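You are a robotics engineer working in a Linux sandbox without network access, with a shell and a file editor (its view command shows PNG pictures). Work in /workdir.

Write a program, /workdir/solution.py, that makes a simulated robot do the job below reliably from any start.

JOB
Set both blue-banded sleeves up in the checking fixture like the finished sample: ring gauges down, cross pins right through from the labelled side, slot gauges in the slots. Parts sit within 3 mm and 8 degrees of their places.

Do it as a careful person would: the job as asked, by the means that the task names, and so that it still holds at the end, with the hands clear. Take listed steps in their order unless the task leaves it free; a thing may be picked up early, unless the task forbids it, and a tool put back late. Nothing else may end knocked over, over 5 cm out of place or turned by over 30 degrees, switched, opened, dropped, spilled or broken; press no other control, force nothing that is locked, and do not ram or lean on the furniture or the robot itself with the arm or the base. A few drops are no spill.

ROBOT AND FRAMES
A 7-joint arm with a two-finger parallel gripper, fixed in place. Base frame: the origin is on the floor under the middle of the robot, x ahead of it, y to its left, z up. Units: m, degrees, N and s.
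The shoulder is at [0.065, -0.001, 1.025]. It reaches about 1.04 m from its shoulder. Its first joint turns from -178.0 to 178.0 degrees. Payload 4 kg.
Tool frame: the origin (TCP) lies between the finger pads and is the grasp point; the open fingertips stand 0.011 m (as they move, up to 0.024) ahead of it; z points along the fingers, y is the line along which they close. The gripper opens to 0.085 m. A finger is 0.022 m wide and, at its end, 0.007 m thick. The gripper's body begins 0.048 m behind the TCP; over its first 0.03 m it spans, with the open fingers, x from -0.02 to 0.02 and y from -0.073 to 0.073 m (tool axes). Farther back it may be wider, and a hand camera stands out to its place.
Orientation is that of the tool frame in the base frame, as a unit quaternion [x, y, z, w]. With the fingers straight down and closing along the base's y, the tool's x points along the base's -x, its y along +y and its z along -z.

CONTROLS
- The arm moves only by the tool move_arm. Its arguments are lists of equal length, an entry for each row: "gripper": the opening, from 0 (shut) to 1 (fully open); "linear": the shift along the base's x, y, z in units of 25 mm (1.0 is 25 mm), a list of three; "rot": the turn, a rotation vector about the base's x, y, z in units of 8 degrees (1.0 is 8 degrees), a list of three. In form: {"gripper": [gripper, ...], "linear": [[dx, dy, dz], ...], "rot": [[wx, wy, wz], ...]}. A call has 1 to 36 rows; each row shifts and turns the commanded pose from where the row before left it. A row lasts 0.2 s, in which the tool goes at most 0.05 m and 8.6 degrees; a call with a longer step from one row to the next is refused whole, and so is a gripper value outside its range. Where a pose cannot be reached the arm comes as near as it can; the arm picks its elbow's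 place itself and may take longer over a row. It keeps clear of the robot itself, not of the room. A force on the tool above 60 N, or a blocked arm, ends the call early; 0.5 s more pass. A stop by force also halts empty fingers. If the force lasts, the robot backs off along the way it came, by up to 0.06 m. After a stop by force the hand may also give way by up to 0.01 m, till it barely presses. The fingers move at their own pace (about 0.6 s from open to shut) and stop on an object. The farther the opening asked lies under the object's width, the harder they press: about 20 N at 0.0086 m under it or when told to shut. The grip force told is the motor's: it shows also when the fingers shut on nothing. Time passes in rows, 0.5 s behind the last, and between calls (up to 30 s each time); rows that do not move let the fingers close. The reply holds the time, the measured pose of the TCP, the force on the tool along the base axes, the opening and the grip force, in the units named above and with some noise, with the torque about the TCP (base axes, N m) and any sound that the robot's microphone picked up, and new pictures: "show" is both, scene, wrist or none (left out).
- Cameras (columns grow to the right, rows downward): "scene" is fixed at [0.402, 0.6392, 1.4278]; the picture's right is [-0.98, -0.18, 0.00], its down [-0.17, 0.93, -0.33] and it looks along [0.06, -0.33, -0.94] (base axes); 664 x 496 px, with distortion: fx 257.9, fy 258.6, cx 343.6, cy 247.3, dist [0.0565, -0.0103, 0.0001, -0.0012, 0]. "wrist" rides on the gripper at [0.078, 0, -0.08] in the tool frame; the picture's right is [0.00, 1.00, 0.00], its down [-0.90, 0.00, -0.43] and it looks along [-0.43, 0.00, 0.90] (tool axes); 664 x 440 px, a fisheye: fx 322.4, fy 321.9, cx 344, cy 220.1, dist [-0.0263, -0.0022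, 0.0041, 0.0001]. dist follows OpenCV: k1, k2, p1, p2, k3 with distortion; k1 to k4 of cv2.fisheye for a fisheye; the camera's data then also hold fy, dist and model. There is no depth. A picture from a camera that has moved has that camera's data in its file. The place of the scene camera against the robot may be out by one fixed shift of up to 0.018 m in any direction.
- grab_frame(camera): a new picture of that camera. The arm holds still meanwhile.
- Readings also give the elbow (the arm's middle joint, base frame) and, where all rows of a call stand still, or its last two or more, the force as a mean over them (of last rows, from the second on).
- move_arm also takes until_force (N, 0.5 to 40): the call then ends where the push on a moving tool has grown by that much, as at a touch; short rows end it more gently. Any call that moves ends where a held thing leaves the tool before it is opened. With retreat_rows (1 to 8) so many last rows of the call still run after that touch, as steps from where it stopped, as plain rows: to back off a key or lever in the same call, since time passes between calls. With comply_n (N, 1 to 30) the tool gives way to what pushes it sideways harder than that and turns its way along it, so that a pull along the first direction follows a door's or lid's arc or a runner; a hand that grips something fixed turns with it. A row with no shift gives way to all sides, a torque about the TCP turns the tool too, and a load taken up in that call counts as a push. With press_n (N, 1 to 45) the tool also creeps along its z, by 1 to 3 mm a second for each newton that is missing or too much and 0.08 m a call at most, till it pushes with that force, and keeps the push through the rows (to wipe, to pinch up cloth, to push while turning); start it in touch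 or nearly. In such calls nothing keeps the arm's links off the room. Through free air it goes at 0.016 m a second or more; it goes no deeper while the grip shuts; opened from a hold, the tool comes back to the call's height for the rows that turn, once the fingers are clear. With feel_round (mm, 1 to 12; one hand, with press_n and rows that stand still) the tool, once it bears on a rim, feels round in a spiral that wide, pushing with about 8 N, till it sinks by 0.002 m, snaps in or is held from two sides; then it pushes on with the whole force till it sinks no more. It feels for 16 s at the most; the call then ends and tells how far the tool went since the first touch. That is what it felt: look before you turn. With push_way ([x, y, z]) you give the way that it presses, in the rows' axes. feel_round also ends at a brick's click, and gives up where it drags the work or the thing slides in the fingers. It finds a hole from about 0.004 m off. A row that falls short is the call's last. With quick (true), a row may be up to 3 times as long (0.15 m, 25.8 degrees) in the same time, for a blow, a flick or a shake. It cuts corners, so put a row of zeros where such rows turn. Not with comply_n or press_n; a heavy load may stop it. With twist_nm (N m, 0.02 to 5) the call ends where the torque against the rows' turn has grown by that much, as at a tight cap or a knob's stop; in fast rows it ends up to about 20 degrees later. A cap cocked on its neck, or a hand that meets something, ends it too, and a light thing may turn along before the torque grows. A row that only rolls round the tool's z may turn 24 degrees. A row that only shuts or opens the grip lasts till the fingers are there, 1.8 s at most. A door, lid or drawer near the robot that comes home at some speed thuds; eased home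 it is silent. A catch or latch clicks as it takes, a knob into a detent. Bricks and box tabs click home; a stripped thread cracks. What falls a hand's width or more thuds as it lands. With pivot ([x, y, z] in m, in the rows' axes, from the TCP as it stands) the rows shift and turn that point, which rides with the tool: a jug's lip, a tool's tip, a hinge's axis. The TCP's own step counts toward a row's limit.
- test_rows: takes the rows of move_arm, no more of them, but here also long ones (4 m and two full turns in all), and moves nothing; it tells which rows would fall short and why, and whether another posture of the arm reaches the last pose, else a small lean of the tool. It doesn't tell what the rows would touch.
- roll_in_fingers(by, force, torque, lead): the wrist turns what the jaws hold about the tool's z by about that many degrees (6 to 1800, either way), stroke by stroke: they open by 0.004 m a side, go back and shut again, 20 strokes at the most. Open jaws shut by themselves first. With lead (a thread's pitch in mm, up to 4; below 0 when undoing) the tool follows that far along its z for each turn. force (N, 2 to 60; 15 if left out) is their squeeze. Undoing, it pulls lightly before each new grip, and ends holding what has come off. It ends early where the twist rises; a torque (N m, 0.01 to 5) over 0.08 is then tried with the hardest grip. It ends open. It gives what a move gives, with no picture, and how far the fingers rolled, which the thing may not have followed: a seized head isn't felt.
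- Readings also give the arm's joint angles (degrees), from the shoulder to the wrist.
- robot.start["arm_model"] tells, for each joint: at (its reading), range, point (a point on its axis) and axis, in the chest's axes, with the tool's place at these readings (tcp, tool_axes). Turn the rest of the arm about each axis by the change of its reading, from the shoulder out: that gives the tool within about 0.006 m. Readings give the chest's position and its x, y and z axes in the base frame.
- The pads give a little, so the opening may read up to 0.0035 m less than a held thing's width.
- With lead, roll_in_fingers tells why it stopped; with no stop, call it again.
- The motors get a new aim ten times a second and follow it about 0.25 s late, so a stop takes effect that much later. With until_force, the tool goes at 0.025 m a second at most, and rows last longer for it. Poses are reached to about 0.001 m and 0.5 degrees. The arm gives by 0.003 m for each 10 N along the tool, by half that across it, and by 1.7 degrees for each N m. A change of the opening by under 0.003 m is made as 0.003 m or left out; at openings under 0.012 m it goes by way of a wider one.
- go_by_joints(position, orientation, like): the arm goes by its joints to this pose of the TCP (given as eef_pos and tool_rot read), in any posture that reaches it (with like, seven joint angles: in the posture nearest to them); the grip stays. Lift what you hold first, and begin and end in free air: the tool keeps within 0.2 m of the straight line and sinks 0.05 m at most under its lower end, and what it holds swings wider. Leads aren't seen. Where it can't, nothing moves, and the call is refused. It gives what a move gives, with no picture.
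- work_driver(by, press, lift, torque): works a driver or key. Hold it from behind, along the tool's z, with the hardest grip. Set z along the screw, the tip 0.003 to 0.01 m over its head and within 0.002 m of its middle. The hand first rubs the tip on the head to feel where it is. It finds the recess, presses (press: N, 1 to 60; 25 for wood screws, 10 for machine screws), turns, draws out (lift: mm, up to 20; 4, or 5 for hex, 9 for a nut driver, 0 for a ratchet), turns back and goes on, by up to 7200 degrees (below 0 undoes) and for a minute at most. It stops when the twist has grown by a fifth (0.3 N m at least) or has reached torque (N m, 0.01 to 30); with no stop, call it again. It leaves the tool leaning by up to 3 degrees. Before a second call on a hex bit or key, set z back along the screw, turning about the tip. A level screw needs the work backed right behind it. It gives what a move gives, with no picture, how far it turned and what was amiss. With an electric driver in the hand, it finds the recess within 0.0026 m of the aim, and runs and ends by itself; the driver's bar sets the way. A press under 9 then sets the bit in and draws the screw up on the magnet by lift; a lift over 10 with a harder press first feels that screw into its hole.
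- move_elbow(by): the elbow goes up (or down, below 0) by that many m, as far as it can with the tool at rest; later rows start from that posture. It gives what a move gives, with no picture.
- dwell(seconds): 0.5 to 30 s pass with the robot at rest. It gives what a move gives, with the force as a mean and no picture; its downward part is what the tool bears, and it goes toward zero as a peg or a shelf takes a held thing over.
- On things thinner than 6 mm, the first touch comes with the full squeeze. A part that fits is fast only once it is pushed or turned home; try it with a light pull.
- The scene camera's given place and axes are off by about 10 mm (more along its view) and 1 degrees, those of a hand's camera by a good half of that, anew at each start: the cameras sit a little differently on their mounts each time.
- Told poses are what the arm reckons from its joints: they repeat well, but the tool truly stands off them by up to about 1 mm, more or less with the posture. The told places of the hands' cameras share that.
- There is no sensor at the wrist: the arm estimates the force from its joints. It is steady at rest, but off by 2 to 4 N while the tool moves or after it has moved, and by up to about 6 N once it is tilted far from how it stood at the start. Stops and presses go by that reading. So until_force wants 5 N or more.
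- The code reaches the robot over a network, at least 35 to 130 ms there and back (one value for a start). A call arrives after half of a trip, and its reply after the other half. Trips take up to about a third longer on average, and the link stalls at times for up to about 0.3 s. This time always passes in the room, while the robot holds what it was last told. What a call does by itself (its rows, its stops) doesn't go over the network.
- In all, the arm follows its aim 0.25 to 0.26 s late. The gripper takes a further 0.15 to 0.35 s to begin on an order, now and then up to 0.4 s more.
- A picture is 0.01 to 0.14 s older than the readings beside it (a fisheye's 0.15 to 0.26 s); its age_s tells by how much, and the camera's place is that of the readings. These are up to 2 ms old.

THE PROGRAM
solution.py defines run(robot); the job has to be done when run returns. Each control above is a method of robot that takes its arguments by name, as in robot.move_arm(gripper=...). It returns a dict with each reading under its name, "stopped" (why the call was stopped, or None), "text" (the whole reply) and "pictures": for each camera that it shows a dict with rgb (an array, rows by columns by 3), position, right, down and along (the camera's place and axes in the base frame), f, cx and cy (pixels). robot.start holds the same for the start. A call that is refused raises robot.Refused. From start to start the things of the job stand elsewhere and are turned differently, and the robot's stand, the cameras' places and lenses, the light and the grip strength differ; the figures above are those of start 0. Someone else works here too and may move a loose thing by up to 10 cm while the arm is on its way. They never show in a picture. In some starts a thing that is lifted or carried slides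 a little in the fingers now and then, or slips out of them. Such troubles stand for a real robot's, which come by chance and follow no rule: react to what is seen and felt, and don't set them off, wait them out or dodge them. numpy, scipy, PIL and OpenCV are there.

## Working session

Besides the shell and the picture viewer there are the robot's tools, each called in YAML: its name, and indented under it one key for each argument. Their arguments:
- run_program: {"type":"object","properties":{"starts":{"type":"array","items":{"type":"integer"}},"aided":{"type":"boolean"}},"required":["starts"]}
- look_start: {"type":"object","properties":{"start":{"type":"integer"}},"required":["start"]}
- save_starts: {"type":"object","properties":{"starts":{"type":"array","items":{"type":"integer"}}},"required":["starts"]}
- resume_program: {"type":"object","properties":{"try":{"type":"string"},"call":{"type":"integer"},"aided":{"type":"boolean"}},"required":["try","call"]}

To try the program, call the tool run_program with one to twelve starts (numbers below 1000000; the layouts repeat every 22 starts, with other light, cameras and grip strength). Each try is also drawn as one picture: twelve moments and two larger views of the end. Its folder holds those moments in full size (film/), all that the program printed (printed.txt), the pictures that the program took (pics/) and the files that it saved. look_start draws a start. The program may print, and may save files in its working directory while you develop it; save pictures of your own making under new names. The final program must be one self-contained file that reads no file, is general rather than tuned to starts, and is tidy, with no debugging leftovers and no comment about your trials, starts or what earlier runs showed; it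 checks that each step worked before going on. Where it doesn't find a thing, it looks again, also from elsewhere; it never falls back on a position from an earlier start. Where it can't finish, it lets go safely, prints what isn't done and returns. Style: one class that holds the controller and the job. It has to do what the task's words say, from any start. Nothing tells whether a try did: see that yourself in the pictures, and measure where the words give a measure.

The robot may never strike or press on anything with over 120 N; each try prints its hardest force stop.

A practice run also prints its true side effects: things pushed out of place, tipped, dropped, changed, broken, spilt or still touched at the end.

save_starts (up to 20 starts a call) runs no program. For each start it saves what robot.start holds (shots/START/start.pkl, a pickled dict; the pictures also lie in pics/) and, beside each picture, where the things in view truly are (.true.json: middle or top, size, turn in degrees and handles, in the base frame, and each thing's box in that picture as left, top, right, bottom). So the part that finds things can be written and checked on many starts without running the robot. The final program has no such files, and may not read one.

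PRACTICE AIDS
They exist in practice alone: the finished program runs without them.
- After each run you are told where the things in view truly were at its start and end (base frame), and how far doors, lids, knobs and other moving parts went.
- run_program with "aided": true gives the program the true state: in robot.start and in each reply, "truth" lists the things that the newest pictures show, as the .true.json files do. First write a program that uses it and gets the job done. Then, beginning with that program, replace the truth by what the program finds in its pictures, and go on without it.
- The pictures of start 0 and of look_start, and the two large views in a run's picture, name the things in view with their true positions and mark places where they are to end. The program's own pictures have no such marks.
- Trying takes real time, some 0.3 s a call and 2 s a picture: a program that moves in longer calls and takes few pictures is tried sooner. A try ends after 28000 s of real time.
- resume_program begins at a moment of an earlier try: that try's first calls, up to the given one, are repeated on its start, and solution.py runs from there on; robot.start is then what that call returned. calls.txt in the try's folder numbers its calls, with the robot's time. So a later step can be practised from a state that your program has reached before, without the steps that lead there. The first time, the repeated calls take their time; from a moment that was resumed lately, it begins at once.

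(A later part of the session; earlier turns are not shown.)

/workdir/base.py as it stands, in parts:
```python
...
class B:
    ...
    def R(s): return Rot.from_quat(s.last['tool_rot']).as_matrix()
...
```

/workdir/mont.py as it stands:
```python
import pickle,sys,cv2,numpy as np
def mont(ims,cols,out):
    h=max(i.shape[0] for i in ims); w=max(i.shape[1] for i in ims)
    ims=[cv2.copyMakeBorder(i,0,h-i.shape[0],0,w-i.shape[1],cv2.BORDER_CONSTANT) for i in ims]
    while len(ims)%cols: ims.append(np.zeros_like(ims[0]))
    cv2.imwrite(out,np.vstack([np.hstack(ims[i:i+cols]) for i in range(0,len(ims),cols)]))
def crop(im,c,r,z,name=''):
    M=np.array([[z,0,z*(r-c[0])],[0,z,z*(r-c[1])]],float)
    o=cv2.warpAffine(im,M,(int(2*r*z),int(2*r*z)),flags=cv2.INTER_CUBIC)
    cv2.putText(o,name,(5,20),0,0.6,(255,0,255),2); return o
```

run_program:
  starts: [1]

```text
start 1: the program ran to its end; ended at 168 s after 92 calls; force stops 0; side effects: none; picture: runs/004_start1/film.png
truly, at the start (base frame, m): ring gauge middle [0.615, 0.433, 0.744], turned 42.0 degrees; blue-banded sleeve middle [0.37, 0.485, 0.764], turned 156.0 degrees; cross pin middle [0.495, 0.28, 0.743], turned 173.0 degrees; slot gauge middle [0.464, 0.403, 0.75], turned -146.0 degrees; ring gauge middle [0.683, 0.22, 0.744], turned 120.0 degrees; blue-banded sleeve middle [0.762, 0.051, 0.764], turned 88.0 degrees; cross pin middle [0.562, 0.147, 0.743], turned -145.0 degrees; slot gauge middle [0.656, 0.121, 0.75], turned -101.0 degrees; checking fixture middle [0.587, 0.332, 0.768], turned -45.0 degrees
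truly, at the end (base frame, m): ring gauge middle [0.615, 0.433, 0.744], turned 42.0 degrees; blue-banded sleeve middle [0.37, 0.485, 0.764], turned 156.0 degrees; cross pin middle [0.495, 0.28, 0.743], turned 173.0 degrees; slot gauge middle [0.464, 0.403, 0.75], turned -146.0 degrees; ring gauge middle [0.683, 0.22, 0.744], turned 120.0 degrees; blue-banded sleeve middle [0.762, 0.051, 0.764], turned 88.0 degrees; cross pin middle [0.562, 0.147, 0.743], turned -145.0 degrees; checking fixture middle [0.587, 0.332, 0.768], turned -45.0 degrees; glued sample middle [0.333, 0.602, 0.784], turned -45.0 degrees; bore plug middle [0.834, 0.318, 0.753], turned -135.0 degrees; vice jaw middle [0.508, 0.751, 0.784], slid to 0.0 (shut 0.0, open 0.036); pulse button middle [0.858, 0.422, 0.81], slid to -0.0 (shut 0.0, open 0.004); bore plug middle [0.845, 0.279, 0.753], turned -135.0 degrees
truly, parts that move: pulse button slides from 0 (shut) to 4 (open) mm: -0 at the start, -0 to -0 on the way, -0 at the end; demagnetiser power switch turns from 0 (shut) to 60 (open) degrees: 0 at the start, 0 to 0 on the way, 0 at the end; vice jaw slides from 0 (shut) to 36 (open) mm: 0 at the start, 0 to 0 on the way, 0 at the end; vice crank turns from 0 (shut) to 3240 (open) degrees: 0 at the start, 0 to 0 on the way, 0 at the end
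17 [-0.5  0.8 -0.2] [-0.01  0.03  0.1 ] [36.7, 59.7, -11.0, 65.3, -40.1, 64.2, -66.7] [ 42.  59.  -0.  66. -49.  68. -62.] [-0.7, 0.6, 0.5]
samp_-100_-20_0.18 [-0.1 -0.5 -0.3] [ 0.37  0.01 -0.05] [78.4, 43.0, 28.5, 85.7, -40.8, 41.9, -132.0] [  62.   41.   -0.   84.  -10.   36. -154.] [-0.6, -1.2, -0.7]
jgo [49. 31. -0. 72. -0. 76. -4.] 3.206853537277949e-07 [50.4, 31.4, 1.8, 72.4, -1.2, 76.2, -3.7] 107.6
sl_45_25_0.17 [-0.2  0.2 -0.1] [-0.11 -0.29 -0.02] [70.2, 34.2, 11.0, 111.6, 7.4, 10.8, -24.3] [ 62.  34.   0. 111.  34.  13. -49.] [0.9, -0.4, -0.5]
sl_45_0_0.17 [0.6 0.2 0.4] [-0.19  0.17  0.18] [56.6, 46.2, -1.3, 75.0, 1.0, 59.1, -12.8] [ 57.  46.   0.  76.  -0.  58. -12.] [0.3, 0.0, -2.2]
sl_45_-20_0.17 [-0.3 -0.2 -0.5] [-0.14 -0.11  0.04] [54.7, 67.9, -2.0, 31.7, -1.7, 100.2, -10.7] [ 55.  68.   0.  32.  -3. 100. -10.] [-0.9, -2.2, -2.1]
sl_-25_-25_0.16 [ 0.3  0.1 -0.1] [ 0.13  0.19 -0.23] [43.6, 54.2, 0.9, 66.0, -25.5, 71.4, -57.5] [ 43.  54.  -0.  66. -24.  71. -58.] [0.4, -0.1, -0.2]
sl_-25_0_0.15 [-0.2 -0.4 -0.1] [-0.16 -0.2  -0.07] [65.9, 48.0, 13.4, 75.9, -11.4, 57.5, -75.7] [ 59.  48.   0.  76.  -0.  57. -84.] [0.3, -0.1, -2.3]
sl_66_-25_0.16 [ 0.2 -0.1  0. ] [0.1  0.29 0.11] [58.6, 77.1, -3.5, 14.2, 6.2, 113.6, 7.3] [ 59.  77.   0.  15.   3. 113.   8.] [0.2, -0.8, -1.4]
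sl_156_-25_0.16 [-0.4  0.2  0.8] [0.24 0.03 0.04] [67.0, 49.9, -10.0, 76.7, 36.9, 62.9, 62.3] [72. 49.  0. 77. 29. 60. 68.] [-1.0, -1.1, -2.5]
sg_45_25_0.17 [-0.1  0.4 -0.2] [ 0.06 -0.13  0.08] [45.1, 36.4, 0.4, 114.2, -4.9, 4.3, 5.2] [ 45.  36.  -0. 114.  -1.   4.   2.] [-0.9, -0.8, -1.3]
sg_45_0_0.16 [ 0.6  0.1 -0.7] [-0.19  0.17  0.03] [46.9, 47.9, 3.9, 79.1, -3.6, 53.5, 2.9] [45. 48.  0. 80. -0. 53.  0.] [0.1, -1.0, -0.3]
sg_34_-25_0.16 [ 0.2 -0.6 -0.3] [-0.   -0.01 -0.17] [43.4, 75.0, 5.1, 23.4, -8.3, 106.5, -7.8] [ 43.  75.   0.  23.  -4. 107.  -9.] [-0.2, 0.9, -0.7]
sg_-10_-25_0.16 [-0.4 -0.   0. ] [0.19 0.15 0.2 ] [36.0, 63.9, 5.1, 49.0, -21.5, 86.7, -37.8] [ 34.  64.  -0.  49. -17.  86. -40.] [0.2, -0.9, -0.8]
sg_-56_-25_0.16 [ 0.4 -0.6 -0.1] [-0.4   0.2  -0.09] [35.5, 50.6, 10.7, 80.4, -39.2, 59.2, -61.2] [ 30.  50.  -0.  81. -31.  55. -66.] [0.5, 0.9, -0.2]
sg_-56_-45_0.17 [-0.8  0.7 -0. ] [ 0.23 -0.19 -0.3 ] [18.6, 58.7, 1.1, 76.8, -48.2, 68.7, -45.9] [ 18.  59.  -0.  76. -47.  69. -47.] [-0.9, 1.0, 0.0]
sg_-100_-45_0.17 [ 0.6 -0.7 -0. ] [-0.26  0.23  0.16] [14.9, 45.6, -8.7, 118.6, -104.1, 32.7, -20.3] [  21.   45.   -0.  119. -105.   39.  -22.] [-1.3, 1.2, -1.2]
```

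```bash
cd /workdir; head -48 runs/004_start1/printed.txt | cut -c1-200; head -12 runs/004_start1/calls.txt | cut -c1-200; python3 -c "
from mont import *
from base import *
L=pickle.load(open('runs/004_start1/log.pkl','rb'))
D={n:o['pictures']['wrist']['rgb'][:,:,::-1].copy() for n,o in L}
for n,l in L[:14]:
    c=l['pictures']['wrist']; R=Rot.from_quat(l['tool_rot']).as_matrix()
    print(n,np.round(R.T@(c['position']-l['eef_pos'])*1000,1),np.round(R.T@c['right'],4),np.round(R.T@c['along'],4),c['age_s'])
print(list(D))
mont([crop(D[k],(344,215),100,2.4,k) for k in D if k.startswith('samp')][1:7],3,'v/a.png')
mont([crop(D[k],(344,215),75,2.6,k) for k in D if k.startswith('sl_') or k.startswith('sg_')],5,'v/b.png')
"
```

```text
jgo [29. 28. -0. 73. -0. 79.  1.] 1.0768041719835863e-06 [29.3, 27.9, -0.3, 72.6, 0.2, 79.6, 0.4] 7.8
time_s: 7.8
eef_pos: [0.4995, 0.2499, 1.0298]
tool_rot: [0.966, 0.26, -0.001, 0.001]
force: [-1.4, -0.1, -1.1]
ft_torque: [-0.03, -0.13, 0.14]
gripper_width: 0.0853
grip_force: 0.1
joint angles: [29.3, 27.9, -0.3, 72.6, 0.2, 79.6, 0.4]
elbow: [0.234, 0.092, 1.397]
chest position: [0.0, 0.0, 1.025]
chest axes: [[1.0, 0.0, 0.0], [0.0, 1.0, 0.0], [0.0, 0.0, 1.0]]
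8.7 [0.4995, 0.2498, 1.0298] [0.966, 0.26, -0.001, 0.001] [0.567  0.2881 1.1092] [ 0.5017 -0.8651  0.0016] [-0.3719 -0.2174 -0.9025]
9.5 [0.4995, 0.2498, 1.0298] [0.966, 0.26, -0.001, 0.001] [0.567  0.2881 1.1093] [ 0.5017 -0.865   0.0016] [-0.3719 -0.2174 -0.9025]
10.3 [0.4995, 0.2498, 1.0298] [0.966, 0.26, -0.001, 0.001] [0.567  0.2881 1.1092] [ 0.5017 -0.865   0.0016] [-0.372  -0.2174 -0.9025]
11.1 [0.4995, 0.2498, 1.0298] [0.966, 0.26, -0.001, 0.001] [0.567  0.2881 1.1092] [ 0.5017 -0.865   0.0016] [-0.372  -0.2174 -0.9025]
fix_45_25_0.3 [0.5 0.2 0.7] [ 0.2   0.2  -0.01] [21.3, 28.1, -9.0, 93.2, -5.3, 35.2, 20.3] [ 27.  28.  -0.  94. -13.  35.  26.] [-1.1, -1.0, -1.6]
fix_45_0_0.3 [-0.1 -0.3 -0.8] [ 0.13 -0.32  0.03] [32.7, 57.9, -1.7, 30.1, 1.4, 91.7, 11.5] [33. 58.  0. 29. -0. 93. 12.] [-1.4, -0.2, -0.7]
fix_45_0_0.2 [0.2 0.1 0.3] [-0.11 -0.04 -0.08] [31.4, 53.0, -2.2, 57.1, 2.0, 70.0, 11.6] [32. 53.  0. 57. -0. 70. 13.] [-0.9, -1.2, -0.2]
fix_45_25_0.2 [0.2 0.4 0.1] [0.13 0.29 0.11] [20.1, 36.9, -11.0, 100.3, -2.7, 19.6, 19.9] [ 27.  36.  -0. 101. -22.  20.  36.] [0.0, 0.1, -1.2]
fix_45_50_0.22 [-0.2 -0.3  0.3] [-0.02 -0.31 -0.19] [-3.3, 43.4, -31.5, 130.0, 6.3, -33.8, 26.3] [ 19.  38.  -0. 131.  31. -40.  -8.] [-1.4, -1.1, -1.7]
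fix_90_0_0.22 [ 0.4  0.7 -0.2] [-0.24  0.08  0.  ] [26.3, 53.9, -18.2, 54.4, 15.4, 74.0, 48.4] [33. 52.  0. 55. -0. 72. 57.] [0.4, -1.5, -1.8]
fix_135_0_0.22 [-0.2 -0.   0.4] [-0.13 -0.32 -0.03] [22.1, 53.2, -27.9, 59.0, 23.4, 72.6, 87.9] [ 34.  50.   0.  59.  -0.  70. 101.] [-0.7, -0.4, -1.3]
fix_135_25_0.22 [-0.1  0.6 -0.1] [0.08 0.33 0.22] [8.5, 66.8, -37.7, 38.2, 10.1, 88.9, 106.2] [ 18.  62.  -0.  40. -22.  90. 119.] [-1.1, 0.4, 0.5]
fix_180_0_0.22 [ 0.1 -0.1  0.1] [ 0.11 -0.   -0.11] [17.2, 53.9, -36.9, 61.7, 30.3, 73.1, 129.1] [ 33.  49.   0.  63.  -0.  69. 147.] [0.2, 0.1, -0.9]
fix_180_-20_0.2 [-0.2 -0.5 -0. ] [-0.04  0.19  0.23] [25.9, 42.3, -24.7, 91.0, 46.0, 43.3, 104.8] [ 41.  39.   0.  92.  23.  36. 122.] [-2.0, -0.2, -2.0]
fix_135_-20_0.2 [-0.4  0.3 -0.4] [-0.07 -0.06 -0.16] [39.4, 52.5, -14.0, 65.7, 33.8, 67.9, 72.2] [46. 51.  0. 66. 22. 65. 79.] [0.4, -1.0, -2.2]
fix_45_-20_0.22 unreachable
fix_-45_0_0.22 [-0.   0.   0.2] [-0.21  0.09 -0.18] [36.1, 51.5, 12.8, 57.2, -10.4, 72.4, -70.0] [ 31.  51.   0.  57.  -0.  71. -76.] [0.4, -1.7, -0.2]
fix_-45_25_0.22 [ 0.1 -0.2  0.5] [0.35 0.12 0.26] [59.4, 51.7, 25.8, 66.4, 5.1, 63.8, -89.8] [  48.   51.    0.   65.   27.   68. -104.] [0.9, -1.5, -1.8]
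fix_-45_-20_0.22 [-0.5  0.2 -0.4] [-0.36 -0.15  0.02] [20.0, 61.4, 4.0, 41.3, -20.9, 87.0, -59.9] [ 19.  62.  -0.  41. -18.  87. -61.] [-1.4, -1.0, -1.0]
fix_-100_0_0.22 [ 0.3 -0.1  0. ] [ 0.16 -0.01  0.02] [41.5, 50.1, 23.7, 62.5, -19.2, 70.9, -119.3] [  31.   49.    0.   62.   -0.   69. -131.] [0.9, -0.6, -0.7]
fix_-125_-25_0.2 [ 0.2  0.  -0.4] [ 0.09 -0.23  0.15] [30.3, 36.8, 10.6, 101.9, -46.4, 27.2, -108.7] [  23.   37.   -0.  101.  -33.   24. -120.] [0.4, -0.9, -0.9]
jgo [ 60.  39.   0.  58.  -0.  82. -15.] 5.359289401336572e-09 [59.1, 39.3, -1.3, 58.4, 0.8, 82.3, -15.2] 71.7
samp_45_25_0.2 [-0.4  0.2  0.3] [-0.25  0.16 -0.23] [75.1, 38.1, 4.9, 89.1, 15.4, 31.6, -38.8] [ 72.  38.   0.  89.  21.  32. -43.] [-1.5, -0.5, -0.9]
samp_45_0_0.18 [-0.3  0.   0.1] [ 0.34 -0.23  0.28] [63.7, 57.1, -5.5, 46.4, 4.8, 76.3, -22.4] [ 65.  57.   0.  46.  -0.  77. -21.] [-0.3, -2.3, -1.5]
samp_135_-20_0.18 [-0.1  0.1 -0.1] [ 0.06 -0.11 -0.25] [75.1, 74.9, -4.6, 11.0, 22.1, 104.2, 61.6] [ 75.  74.   0.  12.  18. 103.  62.] [-0.6, -1.0, -3.3]
samp_135_-45_0.17 unreachable
samp_135_0_0.18 [-0.   0.2  0.2] [-0.04 -0.11 -0.03] [60.7, 58.3, -14.6, 45.0, 12.8, 77.8, 63.8] [65. 57.  0. 46. -0. 77. 70.] [0.1, -1.6, -0.5]
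samp_-45_-20_0.18 [ 0.5 -1.3  0.4] [ 0.1  -0.22 -0.05] [55.5, 52.6, 3.5, 60.1, -24.6, 66.1, -88.6] [ 54.  53.  -0.  59. -22.  66. -90.] [-0.7, 0.5, 1.1]
samp_-45_-45_0.17 [-0.5  0.8 -0.2] [-0.01  0.03  0.1 ] [36.7, 59.7, -11.0, 65.3, -40.1, 64.2, -66.7] [ 42.  59.  -0.  66. -49.  68. -62.] [-0.7, 0.6, 0.5]
samp_-100_-20_0.18 [-0.1 -0.5 -0.3] [ 0.37  0.01 -0.05] [78.4, 43.0, 28.5, 85.7, -40.8, 41.9, -132.0] [  62.   41.   -0.   84.  -10.   36. -154.] [-0.6, -1.2, -0.7]
jgo [49. 31. -0. 72. -0. 76. -4.] 3.206853537277949e-07 [50.4, 31.4, 1.8, 72.4, -1.2, 76.2, -3.7] 107.6
sl_45_25_0.17 [-0.2  0.2 -0.1] [-0.11 -0.29 -0.02] [70.2, 34.2, 11.0, 111.6, 7.4, 10.8, -24.3] [ 62.  34.   0. 111.  34.  13. -49.] [0.9, -0.4, -0.5]
sl_45_0_0.17 [0.6 0.2 0.4] [-0.19  0.17  0.18] [56.6, 46.2, -1.3, 75.0, 1.0, 59.1, -12.8] [ 57.  46.   0.  76.  -0.  58. -12.] [0.3, 0.0, -2.2]
sl_45_-20_0.17 [-0.3 -0.2 -0.5] [-0.14 -0.11  0.04] [54.7, 67.9, -2.0, 31.7, -1.7, 100.2, -10.7] [ 55.  68.   0.  32.  -3. 100. -10.] [-0.9, -2.2, -2.1]
sl_-25_-25_0.16 [ 0.3  0.1 -0.1] [ 0.13  0.19 -0.23] [43.6, 54.2, 0.9, 66.0, -25.5, 71.4, -57.5] [ 43.  54.  -0.  66. -24.  71. -58.] [0.4, -0.1, -0.2]
sl_-25_0_0.15 [-0.2 -0.4 -0.1] [-0.16 -0.2  -0.07] [65.9, 48.0, 13.4, 75.9, -11.4, 57.5, -75.7] [ 59.  48.   0.  76.  -0.  57. -84.] [0.3, -0.1, -2.3]
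1 7.8 s go_by_joints
2 8.7 s move_arm
3 9.5 s move_arm
4 10.3 s move_arm
5 11.1 s move_arm
6 11.9 s move_arm
7 13.4 s move_arm
8 14.6 s move_arm
9 16.3 s move_arm
10 17.5 s move_arm
11 18.9 s move_arm
12 20.1 s move_arm
still [ 77.4   0.9 -79.6] [-3.0000e-04  1.0001e+00 -2.0000e-04] [-4.286e-01  1.000e-04  9.036e-01] 0.205
still [ 77.4   0.9 -79.7] [-3.e-04  1.e+00 -2.e-04] [-4.286e-01  1.000e-04  9.036e-01] 0.215
still [ 77.4   0.9 -79.6] [-3.e-04  1.e+00 -2.e-04] [-0.4287  0.      0.9036] 0.214
still [ 77.4   0.9 -79.6] [-3.e-04  1.e+00 -2.e-04] [-0.4287  0.      0.9036] 0.21
both [ 77.4   0.9 -79.6] [-3.e-04  1.e+00 -2.e-04] [-0.4287  0.      0.9036] 0.219
fix_45_25_0.3 [ 77.3   0.9 -79.1] [1.7e-03 1.0e+00 3.0e-04] [-4.291e-01  4.000e-04  9.033e-01] 0.233
fix_45_0_0.3 [ 77.2   0.9 -79.8] [-6.e-04  1.e+00 -0.e+00] [-4.289e-01 -2.000e-04  9.033e-01] 0.234
fix_45_0_0.2 [ 77.3   1.2 -79.5] [ 6.e-04  1.e+00 -1.e-04] [-4.294e-01  3.000e-04  9.031e-01] 0.235
fix_45_25_0.2 [ 77.2   0.9 -79.2] [ 0.0012  1.     -0.001 ] [-0.4291  0.0015  0.9032] 0.206
fix_45_50_0.22 [ 77.    1.1 -79.1] [3.e-04 1.e+00 1.e-04] [-4.295e-01  1.000e-04  9.031e-01] 0.213
fix_90_0_0.22 [ 76.7   1.  -79.6] [ 1.6e-03  1.0e+00 -6.0e-04] [-0.4296  0.0013  0.903 ] 0.237
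fix_135_0_0.22 [ 76.    0.5 -79.3] [ 6.e-04  1.e+00 -1.e-03] [-0.4305  0.0012  0.9026] 0.221
fix_135_25_0.22 [ 75.7   0.7 -80.2] [ 1.2e-03  1.0e+00 -5.0e-04] [-0.431   0.001   0.9024] 0.205
fix_180_0_0.22 [ 75.7  -0.3 -79.4] [ 9.e-04  1.e+00 -9.e-04] [-0.431   0.0012  0.9024] 0.222
['still', 'both', 'fix_45_25_0.3', 'fix_45_0_0.3', 'fix_45_0_0.2', 'fix_45_25_0.2', 'fix_45_50_0.22', 'fix_90_0_0.22', 'fix_135_0_0.22', 'fix_135_25_0.22', 'fix_180_0_0.22', 'fix_180_-20_0.2', 'fix_135_-20_0.2', 'fix_-45_0_0.22', 'fix_-45_25_0.22', 'fix_-45_-20_0.22', 'fix_-100_0_0.22', 'fix_-125_-25_0.2', 'samp_45_25_0.2', 'samp_45_0_0.18', 'samp_135_-20_0.18', 'samp_135_0_0.18', 'samp_-45_-20_0.18', 'samp_-45_-45_0.17', 'samp_-100_-20_0.18', 'sl_45_25_0.17', 'sl_45_0_0.17', 'sl_45_-20_0.17', 'sl_-25_-25_0.16', 'sl_-25_0_0.15', 'sl_66_-25_0.16', 'sl_156_-25_0.16', 'sg_45_25_0.17', 'sg_45_0_0.16', 'sg_34_-25_0.16', 'sg_-10_-25_0.16', 'sg_-56_-25_0.16', 'sg_-56_-45_0.17', 'sg_-100_-45_0.17', 'closed', 'g25', 'g50', 'open']
```

View /workdir/v/a.png

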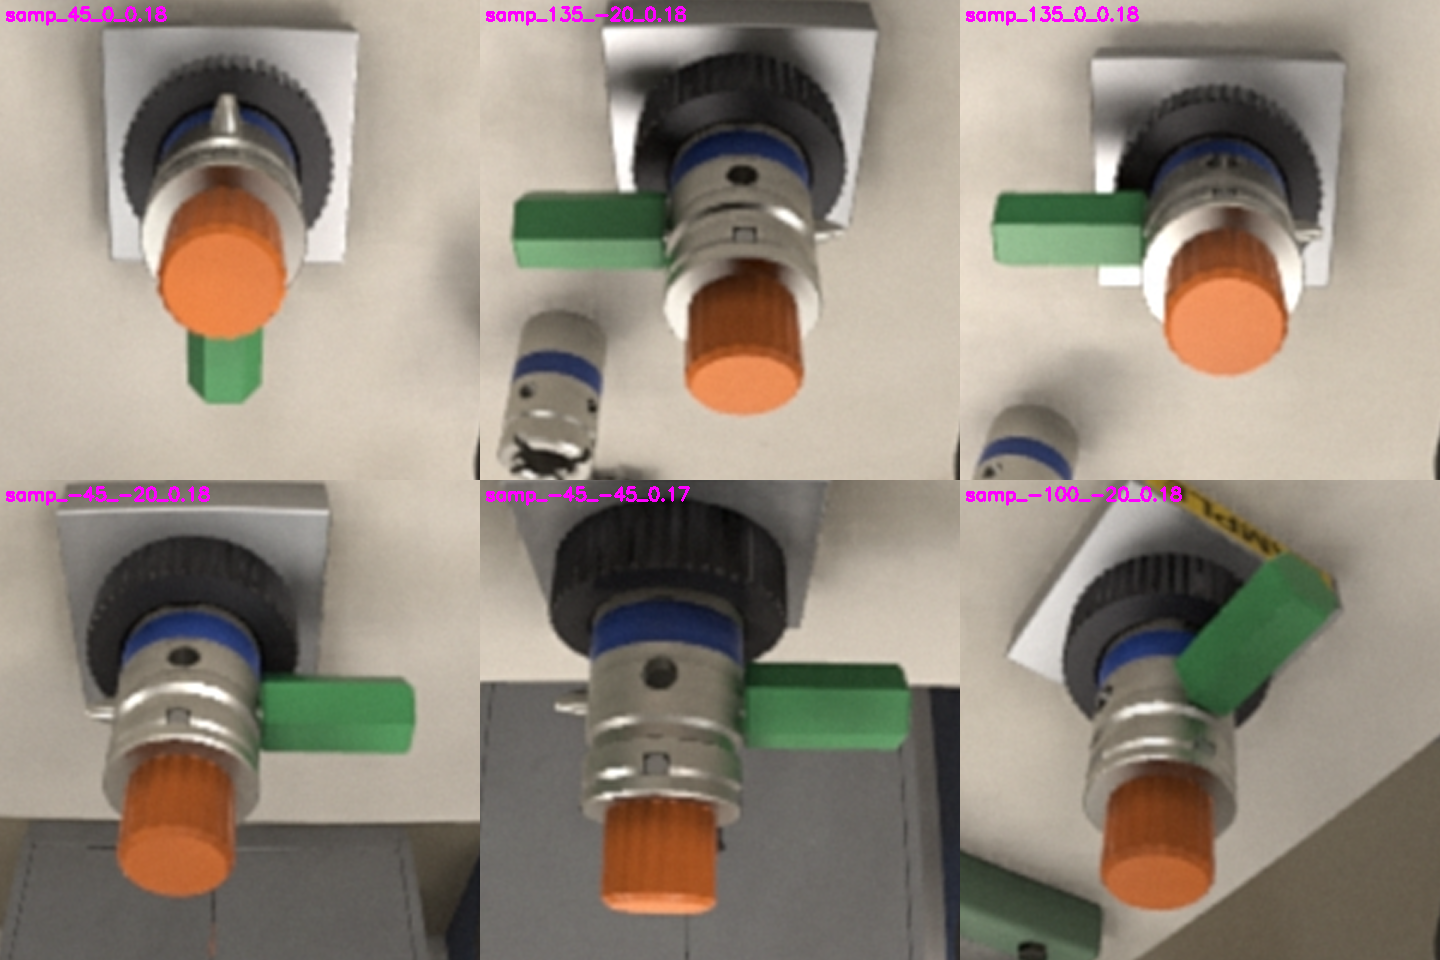

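View /workdir/v/b.png

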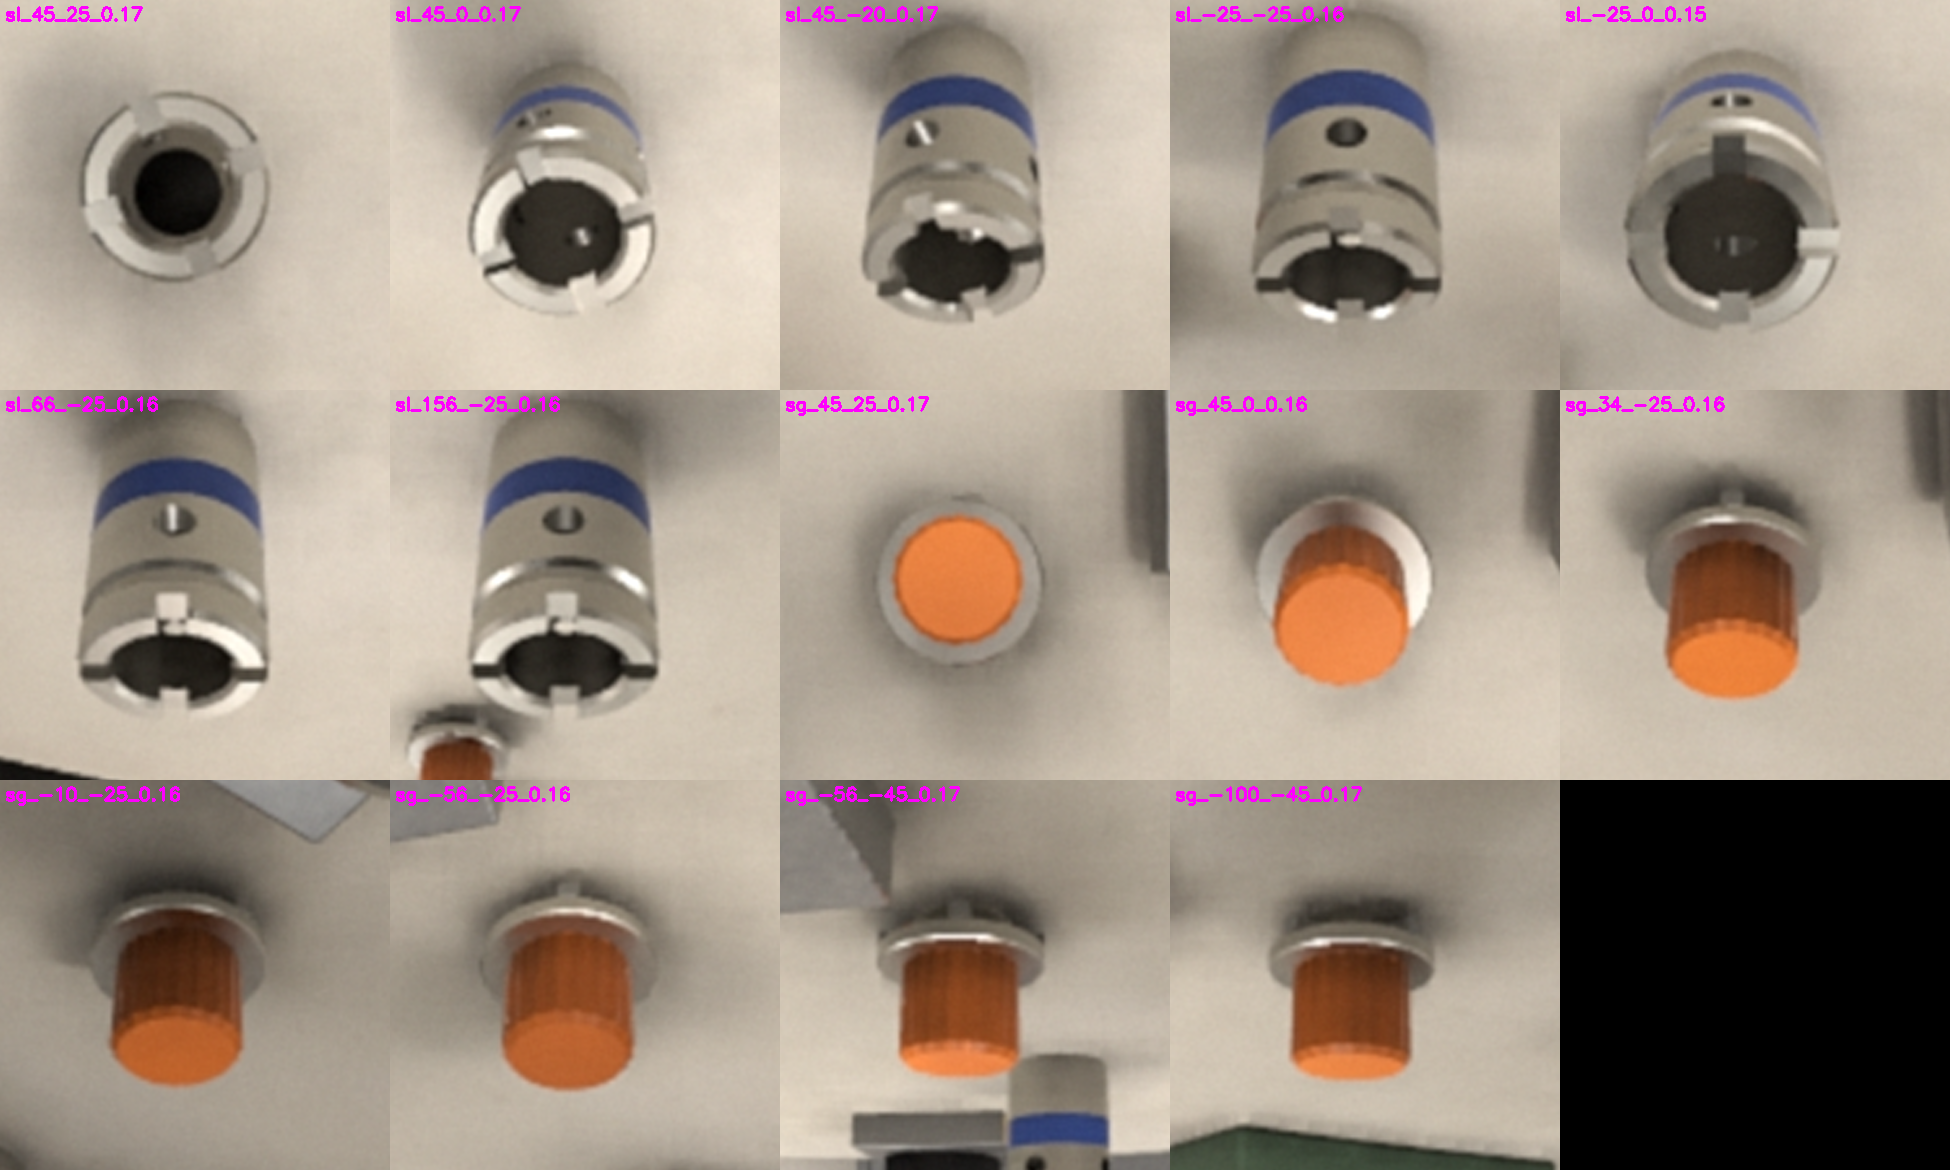

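```bash
cd /workdir; cat > vis0.py <<'EOF'
import numpy as np, cv2
from types import SimpleNamespace as NS
from scipy.spatial.transform import Rotation
MM=1e-3
def unit(v): return v/np.linalg.norm(v,axis=-1,keepdims=True)
def turn(v): return cv2.Rodrigues(np.asarray(v,float))[0]
def rz(a): return turn([0,0,np.radians(a)])
def pose(R=np.eye(3),p=(0,0,0)):
    T=np.eye(4); T[:3,:3]=R; T[:3,3]=p; return T
def inv(T): return pose(T[:3,:3].T,-T[:3,:3].T@T[:3,3])
def apply(T,X): return np.asarray(X)@T[:3,:3].T+T[:3,3]
def project(lens,X):
    r=np.hypot(X[...,0],X[...,1])+1e-12; th=np.arctan2(r,X[...,2]); k=lens.k; t2=th*th
    d=th*(1+t2*(k[0]+t2*(k[1]+t2*(k[2]+t2*k[3]))))/r
    return X[...,:2]*d[...,None]*lens.f+lens.c
def rays(lens,uv):
    m=(np.asarray(uv,float)-lens.c)/lens.f; d=np.linalg.norm(m,axis=-1)+1e-12; th=d.copy(); k=lens.k
    for _ in range(6):
        t2=th*th; th=d/(1+t2*(k[0]+t2*(k[1]+t2*(k[2]+t2*k[3]))))
    return np.concatenate([m*(np.sin(th)/d)[...,None],np.cos(th)[...,None]],-1)
def sample(img,uv):
    u=uv.reshape(-1,2).astype(np.float32); n=len(u); w=4096
    u=np.concatenate([u,np.zeros((-n%w,2),np.float32)]).reshape(-1,w,2)
    o=cv2.remap(img,u,None,cv2.INTER_CUBIC,borderMode=cv2.BORDER_REPLICATE)
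    return o.reshape(-1,*img.shape[2:])[:n].reshape(*uv.shape[:-1],*img.shape[2:])
def mkview(o,name=''):
    c=o['pictures']['wrist']
    lens=NS(f=np.array([c['f'],c['fy']]),c=np.array([c['cx'],c['cy']]),k=np.array(c['dist']))
    Rc=Rotation.from_matrix(np.array([c['right'],c['down'],c['along']]).T).as_matrix()
    return NS(name=name,lens=lens,rgb=c['rgb'],img=c['rgb'].astype(np.float32),told=pose(Rc,c['position']),
              tool=pose(Rotation.from_quat(o['tool_rot']).as_matrix(),o['eef_pos']),width=o['gripper_width'],q=o['joint angles'])
def circ(r,z,c=(0,0),n=90):
    a=np.linspace(0,2*np.pi,n+1); return np.c_[c[0]+r*np.cos(a),c[1]+r*np.sin(a),z+0*a]*MM
def poly(P,z): P=np.array(P+P[:1],float); return np.concatenate([np.linspace(np.r_[a,z],np.r_[b,z],20) for a,b in zip(P,P[1:])])*MM
def overlay(v,cam,curves,c3,r,z):
    Ti=inv(cam); c=project(v.lens,apply(Ti,c3))
    M=np.array([[z,0,z*(r-c[0])],[0,z,z*(r-c[1])]],float)
    o=cv2.warpAffine(v.rgb[:,:,::-1].copy(),M,(int(2*r*z),int(2*r*z)),flags=cv2.INTER_CUBIC)
    for X in curves:
        u=(project(v.lens,apply(Ti,X))-c+r)*z
        for p in u: cv2.circle(o,(int(p[0]*16),int(p[1]*16)),12,(255,0,255),-1,cv2.LINE_AA,4)
    cv2.putText(o,v.name,(5,20),0,0.6,(255,0,255),2)
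    return o
EOF
cat > t1.py <<'EOF'
# generic feature bundle adjustment: how good are the told poses, and what is the mount?
from vis0 import *; import pickle; from mont import *
L=pickle.load(open('runs/004_start1/log.pkl','rb')); V=[mkview(o,n) for n,o in L]
for v in V[4:]:
    print(v.name.ljust(20),np.round((v.told[:3,3]-apply(v.tool,[0.0766,0,-0.0795]))*1000,1),np.round(v.tool[:3,3],2),v.q)
EOF
python3 t1.py
```

```text
both                 [ 1.1 -0.3  0.1] [0.5  0.25 1.03] [29.3, 27.9, -0.3, 72.6, 0.2, 79.6, 0.4]
fix_45_25_0.3        [ 1.2 -0.1 -0.1] [0.56 0.31 0.96] [21.3, 28.1, -9.0, 93.2, -5.3, 35.2, 20.3]
fix_45_0_0.3         [ 1.1 -0.2  0.3] [0.62 0.37 0.95] [32.7, 57.9, -1.7, 30.1, 1.4, 91.7, 11.5]
fix_45_0_0.2         [ 1.3 -0.3 -0. ] [0.59 0.34 0.86] [31.4, 53.0, -2.2, 57.1, 2.0, 70.0, 11.6]
fix_45_25_0.2        [ 1.1 -0.1 -0.1] [0.56 0.31 0.85] [20.1, 36.9, -11.0, 100.3, -2.7, 19.6, 19.9]
fix_45_50_0.22       [ 1.2 -0.3  0.1] [0.53 0.28 0.85] [-3.3, 43.4, -31.5, 130.0, 6.3, -33.8, 26.3]
fix_90_0_0.22        [1.  0.1 0.1] [0.59 0.35 0.88] [26.3, 53.9, -18.2, 54.4, 15.4, 74.0, 48.4]
fix_135_0_0.22       [ 0.8 -0.1 -0.2] [0.58 0.34 0.88] [22.1, 53.2, -27.9, 59.0, 23.4, 72.6, 87.9]
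fix_135_25_0.22      [ 1.3 -0.3  0.2] [0.61 0.31 0.87] [8.5, 66.8, -37.7, 38.2, 10.1, 88.9, 106.2]
fix_180_0_0.22       [ 0.9 -0.3 -0.1] [0.57 0.33 0.88] [17.2, 53.9, -36.9, 61.7, 30.3, 73.1, 129.1]
fix_180_-20_0.2      [ 0.7 -0.3 -0. ] [0.54 0.33 0.85] [25.9, 42.3, -24.7, 91.0, 46.0, 43.3, 104.8]
fix_135_-20_0.2      [ 1.1  0.  -0.1] [0.56 0.36 0.85] [39.4, 52.5, -14.0, 65.7, 33.8, 67.9, 72.2]
fix_-45_0_0.22       [ 1.3 -0.6 -0.3] [0.6  0.32 0.88] [36.1, 51.5, 12.8, 57.2, -10.4, 72.4, -70.0]
fix_-45_25_0.22      [ 1.2 -0.4 -0.1] [0.56 0.36 0.88] [59.4, 51.7, 25.8, 66.4, 5.1, 63.8, -89.8]
fix_-45_-20_0.22     [ 1.4 -0.5 -0. ] [0.63 0.29 0.87] [20.0, 61.4, 4.0, 41.3, -20.9, 87.0, -59.9]
fix_-100_0_0.22      [ 1.2 -0.7 -0.2] [0.58 0.32 0.88] [41.5, 50.1, 23.7, 62.5, -19.2, 70.9, -119.3]
fix_-125_-25_0.2     [ 0.8 -0.7 -0.1] [0.56 0.29 0.85] [30.3, 36.8, 10.6, 101.9, -46.4, 27.2, -108.7]
samp_45_25_0.2       [ 1.2 -0.2 -0.1] [0.31 0.58 0.88] [75.1, 38.1, 4.9, 89.1, 15.4, 31.6, -38.8]
samp_45_0_0.18       [ 1.7 -0.2 -0. ] [0.33 0.6  0.87] [63.7, 57.1, -5.5, 46.4, 4.8, 76.3, -22.4]
samp_135_-20_0.18    [ 0.8  0.3 -0. ] [0.31 0.62 0.87] [75.1, 74.9, -4.6, 11.0, 22.1, 104.2, 61.6]
samp_135_0_0.18      [ 1.   0.  -0.1] [0.33 0.6  0.87] [60.7, 58.3, -14.6, 45.0, 12.8, 77.8, 63.8]
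samp_-45_-20_0.18    [ 1.  -0.5 -0.1] [0.35 0.58 0.87] [55.5, 52.6, 3.5, 60.1, -24.6, 66.1, -88.6]
samp_-45_-45_0.17    [ 1.  -1.2 -0.5] [0.37 0.57 0.85] [36.7, 59.7, -11.0, 65.3, -40.1, 64.2, -66.7]
samp_-100_-20_0.18   [ 1.1 -0.4 -0.2] [0.33 0.57 0.87] [78.4, 43.0, 28.5, 85.7, -40.8, 41.9, -132.0]
sl_45_25_0.17        [ 1.3 -0.2  0.3] [0.34 0.46 0.83] [70.2, 34.2, 11.0, 111.6, 7.4, 10.8, -24.3]
sl_45_0_0.17         [ 1.4 -0.2  0.1] [0.37 0.48 0.84] [56.6, 46.2, -1.3, 75.0, 1.0, 59.1, -12.8]
sl_45_-20_0.17       [ 1.3 -0.1  0. ] [0.38 0.5  0.84] [54.7, 67.9, -2.0, 31.7, -1.7, 100.2, -10.7]
sl_-25_-25_0.16      [ 1.7 -0.7 -0.1] [0.39 0.48 0.83] [43.6, 54.2, 0.9, 66.0, -25.5, 71.4, -57.5]
sl_-25_0_0.15        [ 1.3  0.  -0.2] [0.36 0.49 0.83] [65.9, 48.0, 13.4, 75.9, -11.4, 57.5, -75.7]
sl_66_-25_0.16       [ 1.4  0.3 -0.4] [0.38 0.5  0.83] [58.6, 77.1, -3.5, 14.2, 6.2, 113.6, 7.3]
sl_156_-25_0.16      [ 0.5  0.3 -0.3] [0.35 0.49 0.83] [67.0, 49.9, -10.0, 76.7, 36.9, 62.9, 62.3]
sg_45_25_0.17        [ 1.2 -0.2 -0.1] [0.44 0.38 0.81] [45.1, 36.4, 0.4, 114.2, -4.9, 4.3, 5.2]
sg_45_0_0.16         [ 1.3 -0.2 -0.3] [0.46 0.4  0.81] [46.9, 47.9, 3.9, 79.1, -3.6, 53.5, 2.9]
sg_34_-25_0.16       [ 1.3 -0.3 -0.1] [0.48 0.41 0.81] [43.4, 75.0, 5.1, 23.4, -8.3, 106.5, -7.8]
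sg_-10_-25_0.16      [ 1.6 -0.2 -0. ] [0.48 0.4  0.81] [36.0, 63.9, 5.1, 49.0, -21.5, 86.7, -37.8]
sg_-56_-25_0.16      [ 1.5 -0.7 -0.4] [0.48 0.39 0.81] [35.5, 50.6, 10.7, 80.4, -39.2, 59.2, -61.2]
sg_-56_-45_0.17      [ 1.6 -0.9 -0.4] [0.49 0.36 0.8 ] [18.6, 58.7, 1.1, 76.8, -48.2, 68.7, -45.9]
sg_-100_-45_0.17     [ 0.9 -0.8 -0.4] [0.46 0.35 0.8 ] [14.9, 45.6, -8.7, 118.6, -104.1, 32.7, -20.3]
closed               [ 1.5 -0.6 -0.1] [0.46 0.36 0.9 ] [57.2, 38.9, 27.0, 81.7, -18.7, 63.8, -77.0]
g25                  [ 1.4 -0.6  0. ] [0.46 0.36 0.9 ] [57.2, 38.9, 27.0, 81.7, -18.7, 63.8, -77.0]
g50                  [ 1.4 -0.6  0. ] [0.46 0.36 0.9 ] [57.2, 38.9, 27.0, 81.7, -18.7, 63.8, -77.0]
open                 [ 1.4 -0.6  0. ] [0.46 0.36 0.9 ] [57.2, 38.9, 27.0, 81.7, -18.7, 63.8, -77.0]
```

```bash
cd /workdir; cat > t1.py <<'EOF'
from vis0 import *; import pickle; from mont import *
from scipy.optimize import least_squares
L=pickle.load(open('runs/004_start1/log.pkl','rb')); V=[mkview(o,n) for n,o in L][4:]
def res(x,mode):
    M=pose(turn(x[:3]),x[3:6]); o=[]
    for v in V:
        R=turn(x[9:12])@v.tool[:3,:3]@turn(x[12:15]*0)
        T=pose(R,v.tool[:3,3]+x[6:9])@M
        o.append(np.r_[(T[:3,3]-v.told[:3,3])*1000,Rotation.from_matrix(T[:3,:3]@v.told[:3,:3].T).as_rotvec()*57.3])
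    return np.array(o)
M0=inv(V[0].tool)@V[0].told
r=least_squares(lambda x:res(x,0).ravel(),np.r_[Rotation.from_matrix(M0[:3,:3]).as_rotvec(),M0[:3,3],np.zeros(9)])
print(r.x[3:9]*1000,r.x[9:12]*57.3, turn(r.x[:3]).round(4)); print(res(r.x,0).std(0)); print(res(r.x,0).round(2)[::3])
D={v.name:v for v in V}
print([(k,D[k].width) for k in ['closed','g25','g50','open']])
g=lambda im:(255*(im/255.)**0.55).astype(np.uint8)
mont([cv2.resize(g(D[k].rgb[220:,:,::-1]),None,fx=1.4,fy=1.4) for k in ['closed','g25','g50','open']],2,'v/a.png')
s=dict(L)['open']['pictures']['scene']; print(s['position'])
cv2.imwrite('v/b.png',cv2.resize(g(s['rgb'][100:400,150:500,::-1]),None,fx=2.4,fy=2.4,interpolation=cv2.INTER_CUBIC))
EOF
python3 t1.py
```

```text
[ 7.68984113e+01 -3.78275208e-02 -7.99088851e+01  1.16603216e+00
 -2.61846875e-01 -4.53443981e-01] [ 0.02636231 -0.03075734 -0.05879063] [[ 1.500e-03 -9.028e-01 -4.300e-01]
 [ 1.000e+00  1.500e-03  4.000e-04]
 [ 2.000e-04 -4.300e-01  9.028e-01]]
[0.17143022 0.1680833  0.14661388 0.0445898  0.0419633  0.0389025 ]
[[ 0.27  0.16 -0.08  0.    0.06  0.04]
 [ 0.04  0.22  0.05  0.01  0.01 -0.01]
 [ 0.18 -0.06 -0.14 -0.01  0.02 -0.06]
 [-0.08  0.04  0.01 -0.04  0.03 -0.02]
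 [ 0.02  0.02  0.28 -0.06  0.04  0.01]
 [-0.16  0.15  0.1   0.02  0.02 -0.01]
 [-0.36  0.04  0.05 -0.    0.02 -0.01]
 [ 0.37 -0.09 -0.11  0.03  0.06 -0.03]
 [-0.11 -0.01 -0.23 -0.04  0.04 -0.04]
 [-0.16  0.16 -0.12  0.01  0.1   0.  ]
 [ 0.24 -0.37  0.06  0.01  0.11  0.07]
 [ 0.23  0.16 -0.05  0.01  0.08  0.09]
 [-0.19  0.14 -0.    0.06 -0.11 -0.04]
 [-0.13  0.08 -0.08 -0.06  0.09 -0.01]]
[('closed', 0.0), ('g25', 0.0208), ('g50', 0.0428), ('open', 0.0853)]
[0.4029 0.4876 1.4284]
```

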